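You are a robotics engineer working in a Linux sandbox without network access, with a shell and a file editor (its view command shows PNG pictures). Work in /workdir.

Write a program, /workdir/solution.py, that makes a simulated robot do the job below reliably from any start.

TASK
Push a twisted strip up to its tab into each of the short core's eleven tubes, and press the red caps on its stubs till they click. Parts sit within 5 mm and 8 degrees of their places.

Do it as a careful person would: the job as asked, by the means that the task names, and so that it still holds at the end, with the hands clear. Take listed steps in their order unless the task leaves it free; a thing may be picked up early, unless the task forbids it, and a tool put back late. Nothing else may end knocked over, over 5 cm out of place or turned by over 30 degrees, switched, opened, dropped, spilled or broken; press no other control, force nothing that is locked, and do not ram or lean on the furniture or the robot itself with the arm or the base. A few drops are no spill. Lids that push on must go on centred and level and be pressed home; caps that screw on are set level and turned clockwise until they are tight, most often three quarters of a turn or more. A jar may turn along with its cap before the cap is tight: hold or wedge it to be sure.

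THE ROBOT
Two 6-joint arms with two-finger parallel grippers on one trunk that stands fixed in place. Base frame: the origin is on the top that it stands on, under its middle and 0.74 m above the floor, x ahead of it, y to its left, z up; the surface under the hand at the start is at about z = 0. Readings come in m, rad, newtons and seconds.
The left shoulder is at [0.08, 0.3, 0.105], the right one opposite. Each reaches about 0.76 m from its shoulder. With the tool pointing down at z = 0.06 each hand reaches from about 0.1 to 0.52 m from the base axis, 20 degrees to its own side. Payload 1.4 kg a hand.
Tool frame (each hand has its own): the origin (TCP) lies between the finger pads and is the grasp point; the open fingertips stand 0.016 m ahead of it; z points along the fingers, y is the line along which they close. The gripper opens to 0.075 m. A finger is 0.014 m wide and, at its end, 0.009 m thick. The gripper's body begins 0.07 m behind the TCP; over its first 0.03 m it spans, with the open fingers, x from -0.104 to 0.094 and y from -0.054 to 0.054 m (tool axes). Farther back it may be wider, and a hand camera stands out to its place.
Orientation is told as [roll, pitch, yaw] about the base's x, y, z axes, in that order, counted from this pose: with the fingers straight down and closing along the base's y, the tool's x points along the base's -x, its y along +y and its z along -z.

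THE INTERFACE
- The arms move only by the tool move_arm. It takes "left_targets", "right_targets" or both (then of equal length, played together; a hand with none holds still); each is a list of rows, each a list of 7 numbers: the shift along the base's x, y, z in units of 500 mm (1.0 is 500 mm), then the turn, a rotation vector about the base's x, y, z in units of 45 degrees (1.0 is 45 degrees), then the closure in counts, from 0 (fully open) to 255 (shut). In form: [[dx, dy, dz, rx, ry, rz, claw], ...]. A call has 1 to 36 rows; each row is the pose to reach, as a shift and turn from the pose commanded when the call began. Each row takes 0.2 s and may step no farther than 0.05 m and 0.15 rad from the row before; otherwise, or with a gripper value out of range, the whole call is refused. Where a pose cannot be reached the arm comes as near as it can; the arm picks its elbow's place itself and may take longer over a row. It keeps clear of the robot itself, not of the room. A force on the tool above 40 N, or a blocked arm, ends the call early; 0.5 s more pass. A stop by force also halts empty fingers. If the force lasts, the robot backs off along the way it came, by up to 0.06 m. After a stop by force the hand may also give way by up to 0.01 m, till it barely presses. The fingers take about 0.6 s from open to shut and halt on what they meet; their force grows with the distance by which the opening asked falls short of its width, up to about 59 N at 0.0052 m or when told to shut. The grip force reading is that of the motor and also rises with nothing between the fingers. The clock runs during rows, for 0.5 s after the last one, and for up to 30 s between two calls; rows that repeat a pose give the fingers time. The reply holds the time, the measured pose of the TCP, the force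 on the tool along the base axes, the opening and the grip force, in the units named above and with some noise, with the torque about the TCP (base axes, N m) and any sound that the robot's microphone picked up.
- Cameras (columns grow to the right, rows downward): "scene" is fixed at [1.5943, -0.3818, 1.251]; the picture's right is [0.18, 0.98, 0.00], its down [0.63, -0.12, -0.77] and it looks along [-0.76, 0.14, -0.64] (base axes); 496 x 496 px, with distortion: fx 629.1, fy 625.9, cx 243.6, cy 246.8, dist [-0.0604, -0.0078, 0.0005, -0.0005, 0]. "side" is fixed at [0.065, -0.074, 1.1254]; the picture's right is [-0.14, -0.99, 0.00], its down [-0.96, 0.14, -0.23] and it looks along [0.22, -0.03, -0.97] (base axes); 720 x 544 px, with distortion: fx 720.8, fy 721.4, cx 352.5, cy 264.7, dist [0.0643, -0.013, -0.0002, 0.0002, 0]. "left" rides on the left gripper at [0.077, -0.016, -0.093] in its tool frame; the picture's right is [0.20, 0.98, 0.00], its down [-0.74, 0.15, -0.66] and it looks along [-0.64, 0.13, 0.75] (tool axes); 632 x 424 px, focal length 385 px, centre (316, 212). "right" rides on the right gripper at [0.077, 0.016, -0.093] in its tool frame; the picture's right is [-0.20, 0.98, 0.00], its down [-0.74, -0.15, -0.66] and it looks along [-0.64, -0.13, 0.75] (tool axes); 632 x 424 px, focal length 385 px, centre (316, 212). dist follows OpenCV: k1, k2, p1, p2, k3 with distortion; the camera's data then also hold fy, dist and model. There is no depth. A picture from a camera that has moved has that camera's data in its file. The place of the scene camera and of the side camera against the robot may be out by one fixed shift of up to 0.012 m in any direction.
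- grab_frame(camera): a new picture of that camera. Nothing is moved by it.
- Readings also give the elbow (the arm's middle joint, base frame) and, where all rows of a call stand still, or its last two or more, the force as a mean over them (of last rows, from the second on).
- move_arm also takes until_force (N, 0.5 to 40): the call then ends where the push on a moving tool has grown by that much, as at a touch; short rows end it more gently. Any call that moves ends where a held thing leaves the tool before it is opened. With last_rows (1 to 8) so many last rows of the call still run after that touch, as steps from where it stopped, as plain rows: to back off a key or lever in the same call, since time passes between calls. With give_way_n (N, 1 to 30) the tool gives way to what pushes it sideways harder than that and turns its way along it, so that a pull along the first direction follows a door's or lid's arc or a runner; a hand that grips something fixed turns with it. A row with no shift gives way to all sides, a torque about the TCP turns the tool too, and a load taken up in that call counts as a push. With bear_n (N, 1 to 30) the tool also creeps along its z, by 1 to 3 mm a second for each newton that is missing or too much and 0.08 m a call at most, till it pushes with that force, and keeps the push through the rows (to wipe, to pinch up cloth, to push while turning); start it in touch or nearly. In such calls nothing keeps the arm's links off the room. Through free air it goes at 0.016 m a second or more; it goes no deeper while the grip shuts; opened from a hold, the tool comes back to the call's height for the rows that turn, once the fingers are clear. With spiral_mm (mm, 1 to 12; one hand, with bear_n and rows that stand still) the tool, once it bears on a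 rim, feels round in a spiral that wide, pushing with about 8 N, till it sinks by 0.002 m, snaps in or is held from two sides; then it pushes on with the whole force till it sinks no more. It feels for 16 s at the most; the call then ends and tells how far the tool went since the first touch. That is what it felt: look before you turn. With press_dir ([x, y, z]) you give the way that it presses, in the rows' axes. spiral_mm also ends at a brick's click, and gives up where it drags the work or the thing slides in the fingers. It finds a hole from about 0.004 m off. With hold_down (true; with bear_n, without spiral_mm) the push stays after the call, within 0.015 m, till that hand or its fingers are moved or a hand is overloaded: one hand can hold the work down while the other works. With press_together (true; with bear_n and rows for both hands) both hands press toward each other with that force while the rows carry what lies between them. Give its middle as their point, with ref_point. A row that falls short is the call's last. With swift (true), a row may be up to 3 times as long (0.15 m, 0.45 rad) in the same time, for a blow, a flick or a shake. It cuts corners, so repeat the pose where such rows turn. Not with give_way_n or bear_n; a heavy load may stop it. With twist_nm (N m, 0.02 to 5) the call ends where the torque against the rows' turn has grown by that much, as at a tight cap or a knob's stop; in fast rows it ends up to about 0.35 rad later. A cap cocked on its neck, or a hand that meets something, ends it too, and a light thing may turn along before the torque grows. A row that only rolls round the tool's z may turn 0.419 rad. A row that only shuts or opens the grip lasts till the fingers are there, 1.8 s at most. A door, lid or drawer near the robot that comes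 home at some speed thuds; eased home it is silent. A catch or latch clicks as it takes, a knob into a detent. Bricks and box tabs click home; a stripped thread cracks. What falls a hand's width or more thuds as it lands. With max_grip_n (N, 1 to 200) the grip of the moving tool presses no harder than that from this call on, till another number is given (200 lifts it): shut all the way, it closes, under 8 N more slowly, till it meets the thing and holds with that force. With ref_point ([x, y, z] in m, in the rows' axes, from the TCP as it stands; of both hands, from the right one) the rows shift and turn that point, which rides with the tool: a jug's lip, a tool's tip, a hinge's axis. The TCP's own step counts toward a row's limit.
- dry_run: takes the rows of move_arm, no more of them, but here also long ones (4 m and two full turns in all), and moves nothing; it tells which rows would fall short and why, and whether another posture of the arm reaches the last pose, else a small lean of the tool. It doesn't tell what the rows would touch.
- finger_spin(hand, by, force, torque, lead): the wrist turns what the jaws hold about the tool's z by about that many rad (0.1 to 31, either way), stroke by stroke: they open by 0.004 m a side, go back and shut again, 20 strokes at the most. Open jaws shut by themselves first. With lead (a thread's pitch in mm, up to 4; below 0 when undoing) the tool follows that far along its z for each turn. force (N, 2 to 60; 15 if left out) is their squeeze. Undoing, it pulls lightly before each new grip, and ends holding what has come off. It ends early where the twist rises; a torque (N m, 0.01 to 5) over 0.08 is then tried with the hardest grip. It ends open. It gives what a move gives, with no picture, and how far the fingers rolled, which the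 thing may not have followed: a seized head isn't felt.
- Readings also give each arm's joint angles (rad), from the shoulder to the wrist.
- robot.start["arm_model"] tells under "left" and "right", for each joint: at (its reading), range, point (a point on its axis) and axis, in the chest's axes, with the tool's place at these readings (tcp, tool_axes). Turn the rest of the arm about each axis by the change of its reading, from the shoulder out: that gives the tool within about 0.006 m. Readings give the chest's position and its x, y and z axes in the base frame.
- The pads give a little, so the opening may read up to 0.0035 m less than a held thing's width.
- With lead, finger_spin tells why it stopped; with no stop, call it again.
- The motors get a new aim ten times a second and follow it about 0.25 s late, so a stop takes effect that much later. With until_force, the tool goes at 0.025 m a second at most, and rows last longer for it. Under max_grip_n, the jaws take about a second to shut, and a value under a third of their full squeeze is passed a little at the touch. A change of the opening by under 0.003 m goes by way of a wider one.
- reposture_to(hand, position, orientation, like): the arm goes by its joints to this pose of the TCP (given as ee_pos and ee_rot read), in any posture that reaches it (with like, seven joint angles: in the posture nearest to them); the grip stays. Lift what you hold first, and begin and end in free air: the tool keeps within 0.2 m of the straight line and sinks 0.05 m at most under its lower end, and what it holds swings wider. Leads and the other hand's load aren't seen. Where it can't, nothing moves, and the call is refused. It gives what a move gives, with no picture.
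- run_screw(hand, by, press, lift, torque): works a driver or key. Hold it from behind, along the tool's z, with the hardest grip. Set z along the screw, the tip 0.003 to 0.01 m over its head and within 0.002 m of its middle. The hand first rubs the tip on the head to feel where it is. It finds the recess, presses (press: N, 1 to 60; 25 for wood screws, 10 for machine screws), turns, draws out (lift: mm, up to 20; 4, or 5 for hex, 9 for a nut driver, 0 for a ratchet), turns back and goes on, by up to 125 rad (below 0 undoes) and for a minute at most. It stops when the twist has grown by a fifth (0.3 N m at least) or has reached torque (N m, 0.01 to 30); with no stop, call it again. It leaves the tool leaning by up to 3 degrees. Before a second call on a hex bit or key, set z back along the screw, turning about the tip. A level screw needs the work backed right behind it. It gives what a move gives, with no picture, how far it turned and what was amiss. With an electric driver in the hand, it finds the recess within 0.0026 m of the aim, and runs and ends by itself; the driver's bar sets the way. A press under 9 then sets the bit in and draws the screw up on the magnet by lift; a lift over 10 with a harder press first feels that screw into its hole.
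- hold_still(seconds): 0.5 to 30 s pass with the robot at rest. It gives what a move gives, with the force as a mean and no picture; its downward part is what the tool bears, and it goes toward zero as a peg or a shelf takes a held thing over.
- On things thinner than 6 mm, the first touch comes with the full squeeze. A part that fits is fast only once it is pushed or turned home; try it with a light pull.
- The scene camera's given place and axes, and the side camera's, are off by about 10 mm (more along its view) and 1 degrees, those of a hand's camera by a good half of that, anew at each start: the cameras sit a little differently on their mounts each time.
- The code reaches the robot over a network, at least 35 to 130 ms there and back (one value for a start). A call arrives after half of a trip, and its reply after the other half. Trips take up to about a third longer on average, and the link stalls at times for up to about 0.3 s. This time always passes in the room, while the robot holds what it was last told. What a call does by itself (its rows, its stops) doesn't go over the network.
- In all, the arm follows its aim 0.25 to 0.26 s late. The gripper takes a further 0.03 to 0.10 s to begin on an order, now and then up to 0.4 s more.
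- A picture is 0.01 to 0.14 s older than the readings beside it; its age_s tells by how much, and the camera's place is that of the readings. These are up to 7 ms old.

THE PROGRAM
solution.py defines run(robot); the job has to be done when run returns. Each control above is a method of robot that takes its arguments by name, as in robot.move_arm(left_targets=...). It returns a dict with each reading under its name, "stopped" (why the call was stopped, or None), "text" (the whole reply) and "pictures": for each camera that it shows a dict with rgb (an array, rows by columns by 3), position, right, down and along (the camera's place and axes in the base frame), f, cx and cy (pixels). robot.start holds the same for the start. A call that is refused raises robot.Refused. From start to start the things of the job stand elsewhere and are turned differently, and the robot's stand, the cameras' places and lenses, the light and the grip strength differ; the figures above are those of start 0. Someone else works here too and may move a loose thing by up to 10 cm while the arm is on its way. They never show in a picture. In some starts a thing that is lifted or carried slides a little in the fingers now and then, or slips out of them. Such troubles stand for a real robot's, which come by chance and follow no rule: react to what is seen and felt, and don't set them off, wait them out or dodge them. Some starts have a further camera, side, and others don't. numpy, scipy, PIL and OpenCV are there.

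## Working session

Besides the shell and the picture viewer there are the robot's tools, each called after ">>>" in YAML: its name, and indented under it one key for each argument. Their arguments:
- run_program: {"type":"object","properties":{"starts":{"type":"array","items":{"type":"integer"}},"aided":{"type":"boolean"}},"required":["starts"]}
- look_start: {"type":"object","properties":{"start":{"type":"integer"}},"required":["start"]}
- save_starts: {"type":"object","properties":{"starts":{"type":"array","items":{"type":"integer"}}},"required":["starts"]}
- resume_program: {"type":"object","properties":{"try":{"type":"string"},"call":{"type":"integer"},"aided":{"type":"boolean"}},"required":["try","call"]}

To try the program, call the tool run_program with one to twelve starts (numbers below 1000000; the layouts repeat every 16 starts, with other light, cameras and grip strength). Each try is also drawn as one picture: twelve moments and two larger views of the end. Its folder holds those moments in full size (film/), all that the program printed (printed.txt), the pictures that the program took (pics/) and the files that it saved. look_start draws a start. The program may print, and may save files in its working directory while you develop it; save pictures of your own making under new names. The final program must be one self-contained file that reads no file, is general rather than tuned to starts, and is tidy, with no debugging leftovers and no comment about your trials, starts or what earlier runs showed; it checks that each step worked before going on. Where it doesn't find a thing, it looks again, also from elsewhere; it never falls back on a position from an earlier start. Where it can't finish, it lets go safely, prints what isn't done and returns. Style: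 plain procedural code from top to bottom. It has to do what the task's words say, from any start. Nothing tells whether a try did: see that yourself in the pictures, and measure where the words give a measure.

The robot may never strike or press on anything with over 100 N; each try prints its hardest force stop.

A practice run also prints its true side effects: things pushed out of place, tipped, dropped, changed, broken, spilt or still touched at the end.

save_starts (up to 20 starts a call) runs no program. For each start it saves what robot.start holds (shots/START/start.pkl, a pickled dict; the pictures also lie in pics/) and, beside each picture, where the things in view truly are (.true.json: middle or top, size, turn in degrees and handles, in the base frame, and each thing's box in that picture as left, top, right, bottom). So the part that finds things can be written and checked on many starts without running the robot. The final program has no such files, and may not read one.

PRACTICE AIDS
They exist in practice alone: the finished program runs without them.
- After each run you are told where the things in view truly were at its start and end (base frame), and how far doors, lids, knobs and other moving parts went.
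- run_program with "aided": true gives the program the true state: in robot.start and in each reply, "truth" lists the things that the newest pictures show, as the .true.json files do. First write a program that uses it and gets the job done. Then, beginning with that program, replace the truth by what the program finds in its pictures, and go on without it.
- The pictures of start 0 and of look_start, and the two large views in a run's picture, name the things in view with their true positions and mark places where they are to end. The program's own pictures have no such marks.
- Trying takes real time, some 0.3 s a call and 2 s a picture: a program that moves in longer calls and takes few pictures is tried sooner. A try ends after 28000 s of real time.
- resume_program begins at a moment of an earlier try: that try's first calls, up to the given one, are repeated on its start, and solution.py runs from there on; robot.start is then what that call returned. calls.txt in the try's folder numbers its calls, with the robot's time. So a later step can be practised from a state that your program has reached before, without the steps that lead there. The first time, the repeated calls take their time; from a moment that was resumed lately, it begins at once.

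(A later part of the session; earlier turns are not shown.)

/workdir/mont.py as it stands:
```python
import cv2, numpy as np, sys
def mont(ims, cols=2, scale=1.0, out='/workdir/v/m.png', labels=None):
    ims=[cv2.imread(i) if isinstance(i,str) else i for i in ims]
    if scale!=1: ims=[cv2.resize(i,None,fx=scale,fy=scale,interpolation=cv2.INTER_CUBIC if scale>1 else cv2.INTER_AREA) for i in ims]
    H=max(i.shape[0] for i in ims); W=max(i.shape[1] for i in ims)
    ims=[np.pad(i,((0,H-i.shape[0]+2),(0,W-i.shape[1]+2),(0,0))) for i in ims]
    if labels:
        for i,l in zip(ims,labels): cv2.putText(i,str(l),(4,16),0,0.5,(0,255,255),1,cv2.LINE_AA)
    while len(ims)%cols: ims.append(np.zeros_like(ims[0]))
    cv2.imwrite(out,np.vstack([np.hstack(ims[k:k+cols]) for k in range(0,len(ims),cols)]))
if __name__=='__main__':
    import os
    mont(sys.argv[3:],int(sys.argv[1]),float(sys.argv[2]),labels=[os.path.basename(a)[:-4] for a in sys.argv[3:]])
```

```bash
cd /workdir/dev; cat p6_find.py p7_strips.py
```

```text
# ---------------------------------------------------------------- finding things

def core_marks():
    x0, x1, y0, y1, z = LABEL
    return np.vstack([MOUTHS, [(x, y, z) for x in (x0, x1) for y in (y0, y1)]])


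def eyes_on_core(h, middle, distances):
    return eyes_round(middle, distances, (105 * SIDE[h], 190 * SIDE[h]), (30, 65))


def find_core(h, places):
    """Look at one likely place after another, following up each row of mouths, till the core is seen."""
    places = list(places)
    for _ in range(12):
        middle = places.pop(0)
        places.append(middle)
        if go_to_see(h, middle + 1.25 * MOUTHS, eyes_on_core(h, middle, (0.27, 0.38))):
            view = look(h)
            if sight_core(view, afresh=True):
                return True
            row = row_of_mouths(view)[1]
            dbg("row", len(row))  #DBG
            if len(row) >= 4:
                places.insert(0, row.mean(0))
    return False


def calibrate(h):
    """Sight the core from the postures about which the calibration knows least."""
    def doubt(q):
        return np.linalg.slogdet(core_spread({"hand": h, "q": q - offsets(h), "T": fk(h, q) @ mount(h)}))[1]

    sightings = 0
    for _ in range(9):
        eyes = eyes_on_core(h, core_pose()[:3, 3], (0.16, 0.33))
        options = list(itertools.islice(viewpoints(h, apply(core_pose(), core_marks()), None, eyes), 25))
        if options and travel(h, max(options, key=doubt), FULL_OPENING):
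            view = look(h)
            sightings += sight_core(view, afresh=True) or sight_core(view)
        if sightings == 5:
            break
    return sightings >= 3


def mat_points():
    """A grid over the mat, where parts may lie."""
    grid = apply(core_pose(), [(x, y, 0.01 - TUBE_Z) for x in np.arange(-0.29, 0.18, 0.03)
                               for y in np.arange(-0.57, 0.58, 0.03)])
    return np.array([p for p in grid if on_mat(p) and p[0] > 0.08 and fixed_distance(p[None] + 0.03 * EZ)[0] > 0.005])


def look_round(h):
    view = look(h)
    map_strips(view)
    map_caps(view)
    return view


def scan(h, X, weights=None, distances=(0.27, 0.36)):
    """Look down on some points and bring the map up to date."""
    eyes = eyes_round(np.average(X, 0, weights), distances, (0, 360), (55, 90))
    return look_round(h) if go_to_see(h, X, eyes, weights) else None


def survey(X):
    """Scan points patch by patch, from left to right."""
    unseen = np.ones(len(X))
    for _ in range(14):
        if np.sum(unseen > 0.3) <= 0.02 * len(X):
            break
        edge = np.percentile(X[unseen > 0.3, 1], 96)
        patch = (unseen > 0.3) & (X[:, 1] > edge - 0.2)
        h = "left" if X[patch, 1].mean() > 0 else "right"
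        view = scan(h, X[patch], unseen[patch])
        unseen[patch] *= 0.7
        if view is not None:
            framed = sample(cv2.erode(view["free"], np.ones((25, 25))), project(view, X)) > 0.99
            unseen[framed & ~behind_fixtures(view, X)] = 0


def search_near(p, radius=0.17):
    X = mat_points()
    survey(X[np.linalg.norm((X - p)[:, :2], axis=1) < radius])


# ---------------------------------------------------------------- taking parts up and laying them down

def holds(h):
    """Whether the shut fingers read otherwise than they do when empty."""
    opening, force = W["empty"][h]
    return opening_of(h) > opening + 0.0003 or W["reply"][h + "_grip_force"] > force + 4


def forget(parts, part):
    parts[:] = [p for p in parts if p is not part]


def close_up(h, part, shape, facing):
    """Look at a part from just above, if possible with the hand turned as it will take it."""
    X, view, around = apply(part["T"], shape), blank_view(h), obstacles(h)
    turn = heading(facing @ pose(DOWN))
    part.update(whole=False, support=0)
    for yaw, pitch, ahead, height in itertools.product((0, -20, 20), (0, 12), (0.05, 0.035), (0.075, 0.06, 0.09)):
        R = rot(EZ * (turn + yaw * DEG)) @ DOWN @ rot(-EY * pitch * DEG)
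        T = pose(R, part["T"][:3, 3] - R @ (-ahead, 0, height))
        q = ik(h, T)
        if (in_range(q) and shown(view, T, X, around[1][:0]).all()
                and np.all(clearances(h, q, FULL_OPENING, around)[:2] > 0.012) and travel(h, q, FULL_OPENING)):
            view = look_round(h)
            dbg("close", part["whole"], part.get("support"), part["T"][:3, 3], heading(part["T"]) / DEG, roll_of(part["T"]) / DEG, show=(view, dbg_parts()))  #DBG
            break
    if not part["whole"]:
        view = scan(h, X, distances=(0.18, 0.26))
        dbg("scan", part["whole"], part.get("support"), part["T"][:3, 3], heading(part["T"]) / DEG, roll_of(part["T"]) / DEG, show=(view, dbg_parts()))  #DBG


def is_clear(h, tool, up, opening, around, margins):
    """Whether the hand can come down to a grasp, shut and rise again."""
    qs = [ik(h, shifted(tool, d)) for d in (0 * up, 0.015 * up, 0.04 * up, 0.04 * up + 0.04 * EZ)]
    checks = zip(qs + qs[:1], [opening] * 4 + [opening / 3])
    return (all(in_range(q, 0.06) for q in qs)
            and all(np.all(clearances(h, q, o, around)[:2] > margins) for q, o in checks))


def pick(h, grasp, lift):
    """Take a part as planned, `lift` higher than the map has it, and raise it. True if it was taken."""
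    tool, up = shifted(grasp["tool"], lift * EZ), grasp["up"]
    if not travel(h, ik(h, shifted(tool, 0.04 * up)), grasp["opening"]):
        return False
    if set_down(h, tool, up, 0.001):
        dbg("at grasp", gap(tool, tool_pose(h)) * SC)  #DBG
        grip(h, 0)
        dbg("shut", opening_of(h), W["reply"][h + "_grip_force"], holds(h), gap(tool, tool_pose(h)) * SC)  #DBG
        if holds(h):
            W["held"][h] = grasp
            raised = shifted(tool, 0.04 * up)
            play(h, line(h, tool, raised, 0.012) + line(h, raised, shifted(raised, 0.04 * EZ), 0.02))
            return True
        grip(h, grasp["opening"])
    move(h, shifted(tool, 0.05 * up), 0.015)
    return False


def let_go(h, wider=0.032):
    """Open by degrees, so that the fingers steady the part as it settles, and rise."""
    W["held"][h], T = None, fk(h, commanded(h))
    steps = np.arange(0.004, wider + 0.001, 0.004)
    rise = 0.5 * abs(T[2, 1]) * steps
    play(h, [ik(h, shifted(T, z * EZ)) for z in rise], opening_of(h) + steps, contact=True)
    for z in (0.06, 0.035):
        if in_range(ik(h, shifted(T, z * EZ)), 0):
            move(h, shifted(T, z * EZ), 0.015)
            break


def lay_down(h, place, parts):
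    """Carry what is held to a place on the mat and leave it there. True if it got there."""
    tool, T = place
    if not (travel(h, ik(h, shifted(tool, 0.06 * EZ))) and set_down(h, tool, EZ, 0.003) and holds(h)):
        return False
    dbg("laid", T[:3, 3], heading(T) / DEG, roll_of(T) / DEG, opening_of(h))  #DBG
    parts.append({"T": T, "support": 0, "whole": False, "fails": W["held"][h]["fails"]})
    let_go(h)
    return True


def free_spots(shape, around):
    """Poses on the mat before the core where a part would lie in the clear, the roomiest first."""
    spots = []
    for x, y, yaw in W["random"].uniform((0.12, -0.45, -2.2), (core_pose()[0, 3], 0.45, 2.2), (900, 3)):
        S = pose(rot(EZ * yaw), (x, y, 0.012))
        X = apply(S, shape)
        room = np.minimum(around[0].query(X)[0], fixed_distance(X))
        if room.min() > 0.02 and X[:, 0].min() > 0.09 and on_mat(S[:3, 3]) and not by_the_mouths(X):
            spots.append((0.25 * abs(yaw) + 0.3 * abs(y) - 20 * min(room.min(), 0.04) - 10 * min(room[0], 0.06), S))
    return [S for _, S in sorted(spots, key=lambda s: s[0])]


def by_the_mouths(X):
    """Whether any of these points would be hard to get at once the tabs stand out over it."""
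    Y = apply(inv(core_pose()), X)
    return bool(np.any((Y[:, 0] > -0.045) & (Y[:, 0] < 0.01) & (abs(Y[:, 1]) < 0.165)))


def resting(h, S, grasp, around):
    """The tool's pose that holds a part just over the mat, turned like S; None if there's no room for it."""
    tool = S @ inv(grasp["grip"])
    lowest = min(apply(S, grasp["shape"])[:, 2].min(), apply(tool, hand_balls(h, 0.008)[:, :3])[:, 2].min())
    tool = shifted(tool, -lowest * EZ)
    qs = [ik(h, shifted(tool, z * EZ)) for z in (0, 0.012, 0.07)]
    free = all(in_range(q, 0.08) and np.all(clearances(h, q, opening, around)[:2] > (-0.001, 0.004))
               for q, opening in zip(qs, (0.008, 0.04, 0.04)))
    return tool if free else None


# ---------------------------------------------------------------- grasps on strips

TAB_GRIP, READY = -0.063, TIP - SHOULDER + 0.014


def upright(T):
    return unit(EZ - T[:3, 0] * T[2, 0])


def roll_of(T):
    """The tab's lean from upright, about the strip's length."""
    return wrap(np.arctan2(np.cross(upright(T), T[:3, 2]) @ T[:3, 0], upright(T) @ T[:3, 2]), np.pi)


def rolled(T, angle):
    return nudge(T, (0, 0, 0, angle, 0, 0))


def tab_up(grip):
    """The grip with the strip's z toward the hand; a strip looks the same either way up."""
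    return rolled(grip, np.pi) if grip[2, 2] > 0 else grip


def hand_over(T, x, depth, tilt=0.0, pitch=0.0, way=1):
    """The tool astride a strip at x, its fingertips `depth` past the axis.

    It tilts about the strip and pitches along it; with way 1 its camera is on the tab's side.
    """
    along = way * T[:3, 0]
    up = rot(T[:3, 0] * tilt) @ upright(T)
    R = np.c_[-along, np.cross(up, along), -up] @ rot(-EY * pitch)
    return pose(R, apply(T, (x, 0, 0)) - depth * up - R @ (0.001, 0, FINGER_TIP))


def grasp_choices(T, direct):
    """(cost, x, tilt, pitch, way, opening, roll left to the jaws) of grasps on the tab, or on a neck."""
    roll, choices = roll_of(T), []
    for tilt in np.arange(-40, 41, 8) * DEG:
        rest = wrap(roll - tilt, np.pi)
        for pitch, way in itertools.product(np.array([15, 25, 5, 35]) * DEG, (1,) if direct else (1, -1)):
            cost = abs(pitch - 17 * DEG)
            if abs(rest) < 50 * DEG:
                opening = 0.014 + 2 * HALF_TAB * abs(np.sin(rest))
                choices.append((cost + abs(tilt) + 3 * rest ** 2 + 0.2 * (way < 0), TAB_GRIP, tilt, pitch, way, opening, rest))
            if not direct:
                best = np.sign(roll) * max(abs(roll) - 40 * DEG, 0) / 2
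                for x, opening in itertools.product(TWIST_START + HALF_TURN * (rest / np.pi % 1 + np.arange(3)), (0.027, 0.02)):
                    if TWIST_START + 0.006 < x < 0.052:
                        choices.append((cost + 2 + 1.5 * abs(tilt - best) + 5 * abs(x) - 55 * opening, x, tilt, pitch, way, opening, 0.0))
    return sorted(choices)


def strip_grasps(h, T, direct, around, margin):
    """Clear grasps within reach, the best first; the direct ones suit a tube as they are."""
    for cost, x, tilt, pitch, way, opening, rest in grasp_choices(T, direct):
        up = rot(T[:3, 0] * tilt) @ upright(T)
        for depth in (0.007, 0.005, 0.003, 0.001):
            tool = hand_over(T, x, depth, tilt, pitch, way)
            if is_clear(h, tool, up, opening, around, (0.001, margin)):
                yield {"tool": tool, "up": up, "opening": opening, "shape": STRIP_SHAPE,
                       "info": (float(round(x, 3)), round(tilt / DEG), round(pitch / DEG), way, depth, float(round(opening, 3)), round(rest / DEG)),  #DBG
                       "grip": tab_up(inv(tool) @ rolled(T, -rest))}
                break


def in_tube(tube, short):
    """A strip's pose in line with a tube, tab upright, this far short of home."""
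    return core_pose() @ pose(p=MOUTHS[tube] - (SHOULDER + short) * EX)


def pushing_pose(tube, short):
    """The shut fingers behind a tab, so that the back of one meets its end."""
    return hand_over(in_tube(tube, short) @ pose(p=0.0025 * EY), TAB_END - 0.007, 0.004, pitch=38 * DEG)


def squaring_pose(tube, short, roll=0.0):
    return hand_over(in_tube(tube, short), TAB_END + 0.004, 0.005, roll, 36 * DEG)


def checking_pose(tube):
    return hand_over(in_tube(tube, 0.03), TAB_END, -0.045, pitch=12 * DEG)


def seating_way(tube):
    return [pushing_pose(tube, -0.01), pushing_pose(tube, 0.04), checking_pose(tube)]


def can_insert(h, tube, grip=None):
    grip = inv(hand_over(np.eye(4), TAB_GRIP, 0.004, pitch=15 * DEG)) if grip is None else grip
    way = [in_tube(tube, short) @ inv(grip) for short in (READY, 0.015)] + seating_way(tube)
    return all(in_range(ik(h, T), 0.1) for T in way)


def strip_place(h, grasp, takers, around):
    """Where to lay a strip so that one of the takers can get it by the tab: the tool's pose and the strip's."""
    lean = np.arctan2(-grasp["grip"][2, 1], -grasp["grip"][2, 2])
    roll = np.sign(lean) * max(min(2 * abs(lean), 50 * DEG), abs(lean) - 32 * DEG)
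    for S in free_spots(SPINE * 1.1, around):
        tool = resting(h, rolled(S, roll), grasp, around)
        lies = [nudge(nudge(S, (0, 0, -0.003, 0, 0, yaw)), (0, 0, 0, side * 55 * DEG, 0, 0)) for yaw in (-0.15, 0.15)
                for side in ((np.sign(roll),) if abs(roll) > 0.3 else (1, -1))]
        for taker in takers if tool is not None else ():
            if (in_range(ik(taker, hand_over(S, TAB_GRIP, 0, pitch=15 * DEG)), 0.25)
                    and all(next(strip_grasps(taker, L, True, around, 0.008), None) for L in lies)):
                return tool, shifted(rolled(S, roll), -0.003 * EZ)
    return None


def strip_plan(h, strip, tube, direct, margin):
    """A grasp that brings the strip to the tube, or else one with a place to lay it down; or None."""
    around = obstacles(h, [strip])
    takers = [arm for arm in HANDS if can_insert(arm, tube)]
    if direct:
        options = strip_grasps(h, strip["T"], True, around, margin) if h in takers else ()
        return next((g for g in options if can_insert(h, tube, g["grip"])), None)
    for grasp in itertools.islice(strip_grasps(h, strip["T"], False, around, margin), 6):
        place = strip_place(h, grasp, takers, around)
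        if place:
            return dict(grasp, place=place)
    return None


def burdened(strip):
    """Whether another strip lies across this one."""
    mine = apply(strip["T"], SPINE)
    for other in W["strips"]:
        d = apply(other["T"], SPINE)[:, None] - mine
        if other is not strip and np.any((np.hypot(d[..., 0], d[..., 1]) < 0.012) & (d[..., 2] > 0.005)):
            return True
    return False


def in_the_way(strip, tube):
    X = apply(inv(in_tube(tube, 0)) @ strip["T"], STRIP_SHAPE)
    return np.any((X[:, 0] > -0.25) & (X[:, 0] < SHOULDER) & (abs(X[:, 1]) < 0.025) & (X[:, 2] > -0.018))


def soon_shut_in(strip, tube):
    """Whether the strip would be hard to get at with this tube filled."""
    X = apply(strip["T"], SPINE[:9])
    near = abs(apply(inv(in_tube(tube, 0)), X)[:, 1]) < 0.06
    return by_the_mouths(X[near])


def choose_strip(tube):
    """The strip, arm and grasp to go on with. What is in the way comes first, what needs no restaging next."""
    jobs = []
    for strip, h, direct, margin in itertools.product(W["strips"], HANDS, (True, False), (0.003, -0.002)):
        y = strip["T"][1, 3]
        cost = (not direct) + 1.2 * strip["fails"] + 2.5 * burdened(strip) + 1.5 * (margin < 0) - 0.5 * y
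        cost += 0.2 * (not strip["whole"]) + 0.1 * (y * SIDE[h] < 0)
        cost -= 4 * in_the_way(strip, tube) + 3 * soon_shut_in(strip, tube)
        if y * SIDE[h] > -0.25 and strip["fails"] < 8:
            jobs.append((cost, strip, h, direct, margin))
    for _, strip, h, direct, margin in sorted(jobs, key=lambda job: job[0]):
        grasp = strip_plan(h, strip, tube, direct, margin)
        if grasp:
            return strip, h, grasp
    return None
```

```bash
cd /workdir/dev; cat p8_insert.py p9_main.py harness.py
```

```text
# ---------------------------------------------------------------- pushing strips in

def watch(h, subject, middle, way):
    """Bring the other hand's camera to where it sees some points and the core, clear of h's way."""
    eye, marks = OTHER[h], apply(core_pose(), core_marks())
    X, weights = np.vstack([subject, marks]), np.r_[np.full(len(subject), 45 / len(subject)), np.ones(len(marks))]
    for _ in range(2):
        eyes = eyes_round(middle, (0.17, 0.36), (95 * SIDE[eye], 150 * SIDE[eye]), (20, 55), 130)
        penalties = 1.3 * np.linalg.norm(eyes - middle, axis=1) + np.maximum(0.55 - unit(eyes - middle)[:, 2], 0) / 2
        if go_to_see(eye, X, eyes, weights, penalties, way):
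            return True
    return False


def watch_strip(h, tube):
    grip = W["held"][h]["grip"]
    subject = np.vstack([apply(tool_pose(h) @ grip, SPINE[4:]), apply(in_tube(tube, 0), STRIP_RIMS[1])])
    way = [in_tube(tube, short) @ inv(grip) for short in (0.015, 0.07, READY)]
    way = [T for T in way if ik(h, T) is not None] + [tool_pose(h)]
    return watch(h, subject, apply(in_tube(tube, 0.04), (SHOULDER, 0, 0)), way)


def metal_within(view, T):
    X = apply(T, np.vstack([strip_point(np.linspace(SHOULDER, TIP, 41), s) for s in (-0.7, 0, 0.7)]))
    uv = project(view, X[~in_core(X)])
    return np.sum((sample(view["pure"], uv) - 0.5) * sample(view["free"], uv))


def measure_grip(h):
    """Measure the held strip against the core with the other hand's camera. False if that fails."""
    view, held, tool = look(OTHER[h]), W["held"][h], tool_pose(h)
    sighted = sight_core(view) or sight_core(view, afresh=True)
    prior = tool @ held["grip"]
    pinch = prior @ pose(p=TAB_GRIP * EX)
    J = slopes(lambda d: gap(prior, nudge(pinch, d) @ inv(pinch) @ prior), np.zeros(6))
    cov = J @ np.diag(np.array([0.004, 0.002, 0.004, 3 * DEG, 8 * DEG, 2 * DEG]) ** 2) @ J.T
    guesses = [nudge(pinch, (x, 0, z, 0, pitch * DEG, 0)) @ inv(pinch) @ prior for x, z, pitch in
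               itertools.product((0, -0.005, 0.005), (0, -0.004, 0.004), np.arange(-30, 31, 3))]
    guesses.sort(key=lambda T: -metal_within(view, T))
    fits = [fit_outline([view], T, measure_strip, cov, (7, 5, 4, 3, 2, 1.5), prior)[0] for T in [prior] + guesses[:3]]
    T = max(fits, key=lambda T: strip_support(view, T)[0])
    support, possible = strip_support(view, T)
    dbg("grip", sighted, round(support), possible, gap(pinch, T @ pose(p=TAB_GRIP * EX)) * SC, np.linalg.norm((view["T"] - T)[:3, 3]), show=(view, [T]))  #DBG
    if support < max(0.45 * possible, 40):
        return False
    held["grip"] = inv(tool) @ T
    return True


def strip_offsets(h, tube):
    """How far the held strip is short of home, and how far its tab's end and its tip are off the tube's axis."""
    T = inv(in_tube(tube, 0)) @ tool_pose(h) @ W["held"][h]["grip"]
    return -T[0, 3], *np.linalg.norm(apply(T, SPINE[[0, -1]])[:, 1:], axis=1)


def edge_gap(tool):
    """How far the tool can go along the tubes before its fingers' sloping backs meet the core's edge."""
    low, high = apply(inv(core_pose()) @ tool, [(-0.006, 0, FINGER_TIP), (-0.097, 0, -0.058)])
    return -np.interp(0.0675 - TUBE_Z, (low[2], high[2]), (low[0], high[0]))


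def slide(h, tube, short, step, **options):
    """Move the held strip onto the tube's axis, this far short of home. Returns any trouble."""
    goal = in_tube(tube, short) @ inv(W["held"][h]["grip"])
    q = ik(h, goal)
    if not in_range(q) or clearances(h, q, 0.002, obstacles(h))[2] < 0:
        return "no room"
    return move(h, goal, step, **options)


def line_up(h, tube):
    """Hold the strip just before the mouth and in line with it, as the other camera sees it. True if so."""
    for _ in range(5):
        if not holds(h) or not (measure_grip(h) or watch_strip(h, tube) and measure_grip(h)):
            return False
        short, tab_off, tip_off = strip_offsets(h, tube)
        dbg("off", short * 1000, tab_off * 1000, tip_off * 1000)  #DBG
        if slide(h, tube, READY, 0.01):
            return False
        settle(h, in_tube(tube, READY) @ inv(W["held"][h]["grip"]))
        if max(tab_off, tip_off) < 0.004:
            return True
    return False


def start_strip(h, tube):
    """Guide the held strip into the tube as far as the fingers let it. Returns what is left to go, or None."""
    held = W["held"][h]
    ready = in_tube(tube, READY + 0.006) @ inv(held["grip"])
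    if not travel(h, ik(h, shifted(ready, 0.03 * EZ))) or move(h, ready, 0.015) or not watch_strip(h, tube):
        return None
    for _ in range(4):
        if not line_up(h, tube):
            return None
        trouble = slide(h, tube, READY - 0.04, 0.005, until_force=12)
        seen = holds(h) and measure_grip(h)
        short, tab_off, tip_off = strip_offsets(h, tube)
        dbg("enter", trouble, seen, short * 1000, tab_off * 1000, tip_off * 1000, W["reply"][h + "_wrist_force"])  #DBG
        if seen and short < READY - 0.028 and tip_off < 0.005:
            last = short - edge_gap(in_tube(tube, short) @ inv(held["grip"])) + 0.005
            trouble = slide(h, tube, max(last, 0.012), 0.005, until_force=14)
            short = strip_offsets(h, tube)[0]
            dbg("in", trouble, last * 1000, short * 1000, W["reply"][h + "_wrist_force"])  #DBG
            if short < 0.045:
                return short
        if not holds(h) or move(h, shifted(tool_pose(h), (short - READY - 0.006) * core_pose()[:3, 0]), 0.008):
            return None
    return None


def push_home(h, tube, short):
    """Push a tab with the shut fingers till it stops. Returns how far short of home that was."""
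    behind = pushing_pose(tube, short + 0.009)
    if opening_of(h) > 0.02:
        grip(h, 0.014)
    move(h, behind, 0.012)
    grip(h, 0)
    settle(h, behind)
    move(h, pushing_pose(tube, -0.006), 0.004, contact=True)
    felt = apply(inv(in_tube(tube, 0)), [pushing_pose(tube, 0)[:3, 3], tool_pose(h)[:3, 3]])[:, 0] @ (1, -1)
    dbg("pushed", felt * 1000, W["reply"][h + "_wrist_force"], gap(pushing_pose(tube, 0), tool_pose(h)) * SC)  #DBG
    move(h, pushing_pose(tube, 0.02), 0.008)
    return felt


def square_tab(h, tube, short, roll, bias):
    """Take a tab by its end, turn it upright but for a bias, push it home and let go."""
    opening, tool = 0.012 + 2 * HALF_TAB * abs(np.sin(roll)), squaring_pose(tube, short, bias)
    grip(h, opening)
    move(h, squaring_pose(tube, short + 0.02, bias), 0.02)
    move(h, tool, 0.008)
    settle(h, tool)
    grip(h, 0)
    move(h, squaring_pose(tube, max(short - 0.04, -0.002), bias), 0.004, contact=True)
    dbg("squared", holds(h), W["reply"][h + "_wrist_force"], gap(squaring_pose(tube, 0, bias), tool_pose(h)) * SC)  #DBG
    grip(h, 0.012, contact=True)
    move(h, squaring_pose(tube, short + 0.025, bias), 0.008)


def check_tab(h, tube, most=0.045):
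    """Look at a tube from above. Returns how far its strip is short of home and its roll, or None if none is seen."""
    for side in (0, 0.02, -0.02):
        tool = shifted(checking_pose(tube), side * EY)
        near = np.linalg.norm((tool - tool_pose(h))[:3, 3]) < 0.09
        if in_range(ik(h, tool)) and (not move(h, tool) if near else travel(h, ik(h, tool))):
            if opening_of(h) < 0.045:
                grip(h, 0.05)
            view = look(h)
            sighted = sight_core(view) or sight_core(view, afresh=True)
            T, share = find_tab(view, tube, np.arange(-0.002, most, 0.001))
            dbg("tab", sighted, share, gap(in_tube(tube, 0), T) * SC, true_tab(tube), show=(view, [(T, measure_tab)]))  #DBG
            if sighted and share > 0.55:
                return -gap(in_tube(tube, 0), T)[0], roll_of(T)
    return None


def seat(h, tube, short, roll=0.0):
    """Bring a strip that lies in its tube home, with its tab upright. True once it is seen to be so."""
    W["filled"][tube], bias, pushes = True, 0.0, 0
    if not any(f["tube"] == tube for f in W["fitted"]):
        W["fitted"].append({"T": in_tube(tube, 0), "tube": tube})
    make_room(h, seating_way(tube))
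    for _ in range(6):
        pushing = 0.002 < short < 0.05 and pushes < 2
        pushes = (pushes + 1) * pushing
        if pushing:
            push_home(h, tube, short)
        else:
            square_tab(h, tube, max(short, 0), roll, bias)
        found = check_tab(h, tube, max(short, 0.02) + 0.01)
        if found is None:
            short = 0.02
            continue
        short, roll = found
        if short < 0.0025 and abs(roll) < 4.5 * DEG:
            return True
        if not pushing:
            bias = np.clip(bias - 0.7 * roll, -0.17, 0.17)
    return False


def fill_tube(h, tube):
    """Put the held strip into a tube. True if it has left the hand that way."""
    short = start_strip(h, tube)
    if short is None:
        return False
    W["held"][h] = None
    grip(h, 0.014)
    W["seated"][tube] = seat(h, tube, short)
    return True


def parts_missing():
    return len(W["strips"]) + W["filled"].sum() < TUBES or len(W["caps"]) + sum(W["capped"]) < len(STUBS)


def take(h, part, parts, shape, grasp, plan):
    """Look closely at a part, plan anew and pick it up. Returns the grasp, or None."""
    part["fails"] += 1
    close_up(h, part, shape * 1.05, grasp["tool"])
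    if not part["support"]:
        forget(parts, part)
        if parts_missing():
            search_near(part["T"][:3, 3])
        return None
    plans = (plan(h, part, direct, margin) for margin in (0.003, -0.002) for direct in (True, False))
    grasp = next(filter(None, plans), None) if part["whole"] else None
    dbg("plan", part.get("lift"), grasp and grasp["info"], grasp and "place" in grasp)  #DBG
    if grasp is None or not pick(h, grasp, part["lift"]):
        return None
    grasp["fails"] = part["fails"] - 1 + 0.3
    forget(parts, part)
    return grasp


def give_up_hold(h, parts, place_for):
    """After a step has failed: lay down what is still held, or look for what has gone."""
    dbg("give up", holds(h), tool_pose(h)[:3, 3])  #DBG
    held = W["held"][h]
    held["fails"] += 1
    for _ in range(3):
        grip(h, 0)
        place = place_for(h, held, HANDS, obstacles(h)) if holds(h) else None
        if place and lay_down(h, place, parts):
            return
    where = (tool_pose(h) @ held["grip"])[:3, 3]
    if holds(h):
        move(h, shifted(tool_pose(h), (0.012 - where[2]) * EZ), 0.01, until_force=10)
    let_go(h)
    search_near(where)


def strip_step(tube):
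    """Put a strip into the tube, or lay one ready for it. False if no strip can be had."""
    job = choose_strip(tube)
    if job is None:
        return False
    strip, h, grasp = job
    dbg("chose", tube, h, strip["T"][:3, 3], heading(strip["T"]) / DEG, roll_of(strip["T"]) / DEG, "place" in grasp)  #DBG
    grasp = take(h, strip, W["strips"], STRIP_SHAPE, grasp, lambda h, s, *how: strip_plan(h, s, tube, *how))
    if grasp and not (lay_down(h, grasp["place"], W["strips"]) if "place" in grasp else fill_tube(h, tube)):
        give_up_hold(h, W["strips"], strip_place)
    return True


# ---------------------------------------------------------------- the job

def feel_empty_fingers():
    still = [[0, 0, 0, 0, 0, 0, 255]] * 4
    reply = call("move_arm", left_targets=still, right_targets=still)
    W["empty"] = {h: (reply[h + "_opening"], reply[h + "_grip_force"]) for h in HANDS}
    dbg("empty", W["empty"])  #DBG


def find_everything():
    places = [np.array([0.34, y, TUBE_Z]) for y in (0, 0.12, -0.12)]
    for h in HANDS:
        if not (find_core(h, places) and calibrate(h)):
            return False
        dbg("found", W["cal"][24:], offsets(h) / DEG)  #DBG
        places = [core_pose()[:3, 3]]
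    survey(mat_points())
    dbg_map()  #DBG
    return True


def clear_the_mouths():
    """Move caps that the tabs would shut in."""
    for _ in range(5):
        checkpoint()  #DBG
        if not cap_step([cap for cap in W["caps"] if by_the_mouths(apply(cap["T"], CAP_SHAPE))], None):
            break


def crowding_caps():
    return [cap for cap in W["caps"]
            if any(cdist(apply(strip["T"], SPINE), cap["T"][None, :3, 3]).min() < 0.06 for strip in W["strips"])]


def fill_tubes():
    surveys = 0
    for _ in range(60):
        checkpoint()  #DBG
        if W["filled"].all() or surveys > 3:
            break
        if not strip_step(int(np.argmin(W["filled"]))) and not (surveys and cap_step(crowding_caps(), None)):
            surveys += 1
            survey(mat_points())
            dbg_map()  #DBG


def inspect_tabs():
    """Look at every tab and seat again those that have shifted, till they and their neighbours are right."""
    doubtful = W["filled"].copy()
    for _ in range(3 * TUBES):
        if not doubtful.any():
            break
        checkpoint()  #DBG
        tube = int(np.argmax(doubtful))
        h = max(HANDS, key=lambda arm: can_insert(arm, tube) + SIDE[arm] * in_tube(tube, 0)[1, 3])
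        make_room(h, seating_way(tube))
        found, doubtful[tube] = check_tab(h, tube), False
        W["seated"][tube] = found is not None and found[0] < 0.0035 and abs(found[1]) < 5.5 * DEG
        if found is None:
            W["filled"][tube] = False
            W["fitted"] = [f for f in W["fitted"] if f["tube"] != tube]
        elif not W["seated"][tube]:
            W["seated"][tube] = seat(h, tube, *found)
            doubtful |= W["filled"] & (abs(np.arange(TUBES) - tube) == 1)


def cap_stubs():
    surveys = 0
    for _ in range(16):
        checkpoint()  #DBG
        if all(W["capped"]) or surveys > 2:
            break
        if not any(cap_step(W["caps"], stub) for stub, done in enumerate(W["capped"]) if not done):
            surveys += 1
            survey(mat_points())


def report():
    for tube in np.flatnonzero(~W["seated"]):
        print(f"Not done: tube {tube + 1} from the left", "is not seated." if W["filled"][tube] else "has no strip.")
    for stub, side in enumerate(HANDS):
        if not W["clicked"][stub]:
            print(f"Not done: the {side} stub", "has a cap that isn't home." if W["capped"][stub] else "has no cap.")


def work():
    clear_the_mouths()
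    for _ in range(3):
        fill_tubes()
        filled = W["filled"].copy()
        inspect_tabs()
        if np.array_equal(filled, W["filled"]):
            break
    cap_stubs()


def run(robot):
    W.update(robot=robot, reply=robot.start, random=np.random.default_rng(0), strips=[], caps=[], fitted=[],
             filled=np.zeros(TUBES, bool), seated=np.zeros(TUBES, bool), capped=[False, False], clicked=[False, False],
             claw=dict.fromkeys(HANDS, 0), aim=dict.fromkeys(HANDS), held=dict.fromkeys(HANDS))
    start_calibration(robot.start)
    feel_empty_fingers()
    for h in HANDS:
        park(h)
    if find_everything():
        work()
    else:
        print("Not done: the core was not found.")
    for h in HANDS:
        park(h)
    report()


# ================================================================ dev harness
import pickle, time, os, traceback
np.set_printoptions(precision=3, suppress=True, linewidth=200)
SC = np.r_[[1000] * 3, [57.3] * 3]
LOGFILE = open("dbg.txt", "w")
say = print


def print(*a, flush=True):
    say(*a, file=LOGFILE, flush=True)


D = {"n": 0, "shots": 0, "t0": time.time(), "truth": None}


def fmt(a):
    if isinstance(a, np.ndarray):
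        return str(a.round(3 if abs(a).max() < 1 else 1).tolist()).replace(" ", "")
    if isinstance(a, (float, np.floating)):
        return f"{a:.4g}"
    return str(a)[:160]


def dbg(*a, show=None):
    tag = ""
    D[str(a[0])] = D.get(str(a[0]), 0) + 1
    if show is not None and show[0] is not None:
        view, Ts = show
        im = cv2.resize(np.clip(view["rgb"][:, :, ::-1], 0, 255).astype(np.uint8), None, fx=2, fy=2, interpolation=cv2.INTER_CUBIC)
        for T in Ts:
            T, measure = T if isinstance(T, tuple) else (T, measure_strip)
            X, n, miss, w = measure(view, T, 1.5)
            for u, m, k in zip((project(view, X, T) + 0.5) * 2 - 0.5, miss, w):
                cv2.circle(im, tuple(np.round(u * 8).astype(int).tolist()), 9, (0, 0, 255) if k < 0.3 or abs(m) > 1 else (0, 255, 255), -1, cv2.LINE_AA, 3)
        tag = f"d{D['n']:04d}_{a[0]}.jpg"
        cv2.imwrite(tag, im, [cv2.IMWRITE_JPEG_QUALITY, 88])
    print(D["n"], *[fmt(x) for x in a], tag, flush=True)


def state():
    return {k: v for k, v in W.items() if k != "robot"}


LIMIT = {"give up": 4, "chose": 32}


def checkpoint(final=False):
    if not final and any(D.get(k, 0) > v for k, v in LIMIT.items()):
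        raise SystemExit
    pickle.dump(state(), open(f"state{D['n']:04d}.pkl", "wb"))
    print(D["n"], "checkpoint; sim", W["reply"]["time_s"], "real", round(time.time() - D["t0"]), "cpu", round(time.process_time()), flush=True)


def dbg_map():
    for s in W["strips"]:
        dbg("  strip", s["T"][:3, 3], heading(s["T"]) / DEG, roll_of(s["T"]) / DEG, round(s["support"]), s["whole"])
    for s in W["caps"]:
        dbg("  cap", s["T"][:3, 3], s["whole"])


def dbg_parts():
    return [s["T"] for s in W["strips"]] + [(c["T"], measure_cap) for c in W["caps"]]


def true_tab(tube):
    y = in_tube(tube, 0)[1, 3]
    t = [x for x in D["truth"] or [] if x["name"][0] == "t" and abs(x["centre"][2] - 0.044) < 0.005 and abs(x["centre"][1] - y) < 0.013]
    return [(x["centre"][0], x["centre"][2], x["tilt"]) for x in t]


def true_caps():
    return [(x["centre"], x["tilt"]) for x in D["truth"] or [] if x["name"][0] == "r"]


class Spy:
    def __init__(self, robot):
        self.r, self.start, self.Refused = robot, robot.start, robot.Refused

    def __getattr__(self, name):
        def f(**k):
            D["n"] += 1
            out = getattr(self.r, name)(**k)
            if name == "grab_frame":
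                p = dict(out["pictures"][k["camera"]])
                D["truth"] = out.get("truth")
                p["rgb"] = cv2.imencode(".png", p["rgb"])[1]
                keep = {a: b for a, b in state().items() if a not in ("random",)}
                keep["reply"] = {a: b for a, b in keep["reply"].items() if a != "pictures"}
                pickle.dump(dict(c=k["camera"], p=p, W=keep, truth=out.get("truth")), open(f"pic{D['n']:04d}.pkl", "wb"))
            else:
                extra = [l for l in out["text"].split("\n") if not l.startswith(("left", "right", "chest", "time_s", "truth", "stops so far")) or "reach" in l]
                if extra:
                    print(D["n"], "  >>", " | ".join(extra)[:260], flush=True)
            return out
        return f


main = run


def run(robot):
    try:
        if RESUME:
            saved = pickle.load(open(RESUME.split("@")[0], "rb"))
            W.update(saved.get("W", saved), robot=Spy(robot), reply=robot.start)
            W.setdefault("random", np.random.default_rng(1))
            W.setdefault("clicked", [False, False])
            D["n"] = int(RESUME.split("@")[1] if "@" in RESUME else RESUME[-8:-4])
            exec(ENTRY)
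        else:
            main(Spy(robot))
    except SystemExit:
        print("exit")
    except Exception:
        print(traceback.format_exc()[-900:])
        say("CRASH")
    checkpoint(True)
```

```bash
cd /workdir/dev; cat p9_caps.py; cat lg.sh lab.py | head -80; for r in 017_start17 017_start21; do d=$(ls -d /workdir/*/$r /workdir/$r 2>/dev/null | head -1); echo $d; grep -c . $d/calls.txt; grep -c grab_frame $d/calls.txt; tail -2 $d/dbg.txt; done
```

```text
# ---------------------------------------------------------------- caps on stubs

def cap_grasps(h, T, around, margin):
    """Clear grasps on a standing cap, the best first."""
    natural = np.arctan2(T[1, 3] - 0.3 * SIDE[h], T[0, 3] - 0.06) / 2
    choices = itertools.product(np.arange(0, 51, 10) * DEG, np.arange(-180, 180, 15) * DEG, (0.046, 0.036))
    for pitch, yaw, opening in sorted(choices, key=lambda c: 3 * abs(c[0] - 0.15) + abs(wrap(c[1] - natural)) / 2 - 40 * c[2]):
        S = pose(rot(EZ * yaw), T[:3, 3])
        tool = hand_over(S, 0, 0.002, pitch=pitch)
        if is_clear(h, tool, EZ, opening, around, (max(margin, 0.001), margin)):
            yield {"tool": tool, "up": EZ, "opening": opening, "shape": CAP_SHAPE,
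                   "info": (round(pitch / DEG), round(yaw / DEG), opening),  #DBG
                   "grip": inv(tool) @ S}


def over_stub(stub, height, yaw=0.0):
    """A cap's pose with its rim this high over a stub's top."""
    return core_pose() @ pose(rot(EZ * yaw), (*STUBS[stub], STUB_TOP + CAP_HEIGHT / 2 + height - TUBE_Z))


def stub_yaw(h, stub, grip):
    """How to turn the hand to bring a cap onto a stub; None if it can't."""
    around = obstacles(h)
    for yaw in sorted(np.arange(-60, 61, 10) * DEG, key=abs):
        qs = [ik(h, over_stub(stub, height, yaw) @ inv(grip)) for height in (0.04, 0.01, -0.02)]
        if all(in_range(q, 0.1) for q in qs) and np.all(clearances(h, qs[1], 0.04, around)[:2] > (0.002, 0.012)):
            return yaw
    return None


def cap_place(h, grasp, takers, around):
    """Where to stand a cap so that one of the takers can get it: the tool's pose and the cap's."""
    for S in free_spots(CAP_SHAPE * 1.6, around):
        tool = resting(h, S, grasp, around)
        if tool is not None and any(in_range(ik(taker, hand_over(pose(p=S[:3, 3]), 0, 0, pitch=10 * DEG)), 0.2)
                                    for taker in takers):
            return tool, tool @ grasp["grip"]
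    return None


def cap_plan(h, cap, stub, direct, margin):
    """A grasp that brings the cap to the stub, or else one with a place to stand it; or None."""
    around = obstacles(h, [cap])
    options = itertools.islice(cap_grasps(h, cap["T"], around, margin), 12)
    usual = inv(hand_over(np.eye(4), 0, 0.002, pitch=10 * DEG))
    takers = [arm for arm in HANDS if stub is None or stub_yaw(arm, stub, usual) is not None]
    if direct:
        return None if stub is None else next((g for g in options if stub_yaw(h, stub, g["grip"]) is not None), None)
    for grasp in itertools.islice(options, 3):
        place = cap_place(h, grasp, takers, around)
        if place:
            return dict(grasp, place=place)
    return None


def choose_cap(caps, stub):
    """The cap, arm and grasp to go on with. With no stub given, the cap is only to be stood elsewhere."""
    jobs = []
    for cap, h, direct, margin in itertools.product(caps, HANDS, (True, False), (0.003, -0.002)):
        y = cap["T"][1, 3]
        cost = (not direct) + 1.2 * cap["fails"] + 1.5 * (margin < 0) + 0.5 * (not cap["whole"]) - y * SIDE[h]
        if cap["fails"] < 8:
            jobs.append((cost + (0 if stub is None else abs(y - over_stub(stub, 0)[1, 3])), cap, h, direct, margin))
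    for _, cap, h, direct, margin in sorted(jobs, key=lambda job: job[0]):
        grasp = cap_plan(h, cap, stub, direct, margin)
        if grasp:
            return cap, h, grasp
    return None


def measure_held_cap(h, stub):
    """Measure the held cap against its stub with both hands' cameras. False if that fails."""
    held, tool = W["held"][h], tool_pose(h)
    beside, own = look(OTHER[h]), look(h)
    views = [beside, own] if sight_core(beside) or sight_core(beside, afresh=True) else [own]
    own["T"], seen = tool @ mount(h), tool @ held["grip"]
    score = sight_stub(own, stub)
    T, agree = fit_cap([own], own["T"] @ inv(mount(h)) @ held["grip"], 0.003, 0.003)
    T, both = fit_cap(views, T, 0.003, 0.003)
    dbg("cap grip", len(views), score, W["dbg"], agree, both, gap(seen, T) * SC, true_caps(), show=(own, [(T, measure_cap)]))  #DBG
    dbg("cap side", np.linalg.norm((beside["T"] - T)[:3, 3]), show=(beside, [(T, measure_cap)]))  #DBG
    if max(agree, both) < 0.5:
        return False
    held["grip"] = inv(tool) @ T
    return True


def cap_height(h):
    """How far the held cap's rim is over the stubs' tops."""
    return (tool_pose(h) @ W["held"][h]["grip"])[2, 3] - over_stub(0, 0)[2, 3]


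def clicked():
    return "snap" in W["reply"]["text"]


def start_cap(h, stub, yaw):
    """Bring the held cap down over the stub. True once it has sunk onto it."""
    def at(height):
        return over_stub(stub, height, yaw) @ inv(W["held"][h]["grip"])

    if not travel(h, ik(h, at(0.04))):
        return False
    for attempt in range(5):
        if attempt % 2 == 0:
            subject = np.vstack([apply(over_stub(stub, z), CAP_SHAPE[:12:2]) for z in (0.015, -0.015)])
            watch(h, subject, over_stub(stub, 0)[:3, 3], [at(z) for z in (0.05, 0.015, -0.02)])
        move(h, at(0.015), 0.012)
        settle(h, at(0.015))
        if not holds(h):
            return False
        if not measure_held_cap(h, stub):
            continue
        for height in (0.009, 0.006, 0.004, 0.0025):
            move(h, at(height))
        dbg("over", (tool_pose(h) - at(0))[:3, 3] * 1000)  #DBG
        move(h, at(-0.009), 0.003, contact=True)
        dbg("sunk", (tool_pose(h) - at(0))[:3, 3] * 1000, W["reply"][h + "_wrist_force"])  #DBG
        if cap_height(h) > -0.005 and attempt:
            play(h, [commanded(h)] * 2, bear_n=12, spiral_mm=6, press_dir=[0, 0, -1])
        if cap_height(h) < -0.005:
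            return True
        move(h, shifted(tool_pose(h), 0.008 * EZ), 0.004)
    move(h, at(0.04), 0.012)
    return False


def press_down(h, home):
    """Press straight down on a cap, harder by degrees, till it clicks; then ease off. True if it clicked."""
    heard = clicked()
    for beyond in (0.008, 0.013, 0.018):
        if heard or move(h, shifted(home, -beyond * EZ), 0.003, contact=True):
            break
        heard = clicked()
        dbg("press", heard, (tool_pose(h) - home)[:3, 3] * 1000, W["reply"][h + "_wrist_force"])  #DBG
    heard = heard or clicked()
    move(h, tool_pose(h), contact=True)
    return heard


def check_cap(h, stub):
    """Look at a stub. Returns how far its cap is above home, or None if it has none."""
    home = over_stub(stub, COLLAR_TOP - STUB_TOP)
    X = np.vstack([apply(home, CAP_SHAPE[::2]), apply(core_pose(), core_marks())])
    for _ in range(3):
        if go_to_see(h, X, eyes_round(home[:3, 3], (0.17, 0.26), (150, 210), (30, 45))):
            view = look(h)
            if sight_core(view) or sight_core(view, afresh=True):
                T, agree = fit_cap([view], home, 0.0005, 0.006)
                dbg("cap seen", agree, gap(home, T) * SC, true_caps(), show=(view, [(T, measure_cap)]))  #DBG
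                if agree > 0.5:
                    return gap(home, T)[2]
    return None


def press_cap(h, stub):
    """Press the held cap onto a stub. True if it has left the hand that way."""
    yaw = stub_yaw(h, stub, W["held"][h]["grip"])
    if yaw is None or not start_cap(h, stub, yaw):
        return False
    home = over_stub(stub, COLLAR_TOP - STUB_TOP, yaw)
    heard = press_down(h, home @ inv(W["held"][h]["grip"]))
    let_go(h, 0.016)
    on_top = hand_over(home, 0, -CAP_HEIGHT / 2)
    for presses in range(3):
        proud = check_cap(h, stub)
        W["capped"][stub] = proud is not None or heard
        W["clicked"][stub] = (proud is None and heard) or (proud is not None and proud < 0.002 and (heard or presses > 0))
        if W["clicked"][stub] or proud is None or not travel(h, ik(h, shifted(on_top, 0.03 * EZ)), 0):
            break
        settle(h, shifted(on_top, 0.02 * EZ))
        heard = press_down(h, on_top)
        move(h, shifted(on_top, 0.04 * EZ), 0.015)
    return True


def cap_step(caps, stub):
    """Put one of these caps on the stub, or stand it somewhere better. False if none can be had."""
    job = choose_cap(caps, stub)
    if job is None:
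        return False
    cap, h, grasp = job
    dbg("chose", "cap", stub, h, cap["T"][:3, 3], "place" in grasp)  #DBG
    grasp = take(h, cap, W["caps"], CAP_SHAPE, grasp, lambda h, c, *how: cap_plan(h, c, stub, *how))
    if grasp and not (lay_down(h, grasp["place"], W["caps"]) if "place" in grasp else press_cap(h, stub)):
        give_up_hold(h, W["caps"], cap_place)
    return True
#!/bin/bash
# lg.sh run from to [pattern]
cat /workdir/runs/$1*/dbg.txt | awk -v a=$2 -v b=$3 '$1>=a && $1<=b' | grep -E "${4:-.}" | sed -E 's/ d[0-9]+_[a-z ]+\.jpg//; s/stopped in row [0-9]+ \([a-z]+ hand\): the force on the tool changed.*(got|go) ?/TOUCH /; s/stopped in row [0-9]+ \([a-z]+ hand\): //; s/; the commanded pose.*//; s/\(the readings are.*//; s/hand out of reach, approached as far as the arm can/OOR/; s/checkpoint; //' | cut -c1-${W:-140}
import sys,pickle,glob,os,time; sys.path.insert(0,'/workdir'); sys.path.insert(0,'/workdir/dev')
from mont import mont
src=''.join(open(f).read() for f in sorted(glob.glob('/workdir/dev/p[0-9]*_*.py')))
exec(compile(src,'/tmp/all.py','exec')); open('/tmp/all.py','w').write(src)
np.set_printoptions(precision=3,suppress=True,linewidth=200); SC=np.r_[[1000]*3,[57.3]*3]
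def dbg(*a,show=None): print(*[x.round(3) if isinstance(x,np.ndarray) else round(x,4) if isinstance(x,float) else x for x in a])
def rundir(run): return glob.glob(f'/workdir/runs/{run}*')[0]
def restore(run,n):
    e=pickle.load(open(f'{rundir(run)}/pic{n:04d}.pkl','rb')); W.clear(); W.update(e['W']); W['random']=np.random.default_rng(0)
    p=dict(e['p']); p['rgb']=cv2.imdecode(p['rgb'],1)
    class R:
        def grab_frame(s,camera): return {'pictures':{camera:p}}
    W['robot']=R(); v=look(e['c']); v['truth']=e['truth']; v['raw']=p['rgb']; return v
def shots(run): return [int(f[-8:-4]) for f in sorted(glob.glob(rundir(run)+'/pic0*.pkl')+glob.glob(rundir(run)+'/pic1*.pkl'))]
def crop(v,X,r=70,s=4,Ts=(),gamma=0.7,img=None,pts=None):
    c=project(v,np.array(X,float)); M=np.array([[s,0,s*(r-c[0])],[0,s,s*(r-c[1])]])
    src=v['raw'][:,:,::-1] if img is None else np.dstack([np.clip(img,0,255)]*3)
    im=cv2.warpAffine((255*(src/255)**gamma).astype(np.uint8),M,(2*r*s,2*r*s),flags=cv2.INTER_CUBIC)
    for T in Ts:
        T,me=T if isinstance(T,tuple) else (T,measure_strip)
        P,n,miss,w=me(v,T,1.5)
        for u,m,k in zip(project(v,P,T)@M[:,:2].T+M[:,2],miss,w): cv2.circle(im,tuple(np.round(u*8).astype(int).tolist()),9,(0,0,255) if k<0.3 or abs(m)>1 else (0,255,255),-1,cv2.LINE_AA,3)
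    if pts is not None:
        for u in project(v,pts)@M[:,:2].T+M[:,2]: cv2.circle(im,tuple(np.round(u*8).astype(int).tolist()),9,(255,255,0),-1,cv2.LINE_AA,3)
    return im
/workdir/runs/017_start17
924
187
exit
924 checkpoint; sim 2266.4 real 3116 cpu 988
/workdir/runs/017_start21
645
104
exit
645 checkpoint; sim 1509.7 real 2225 cpu 620
```

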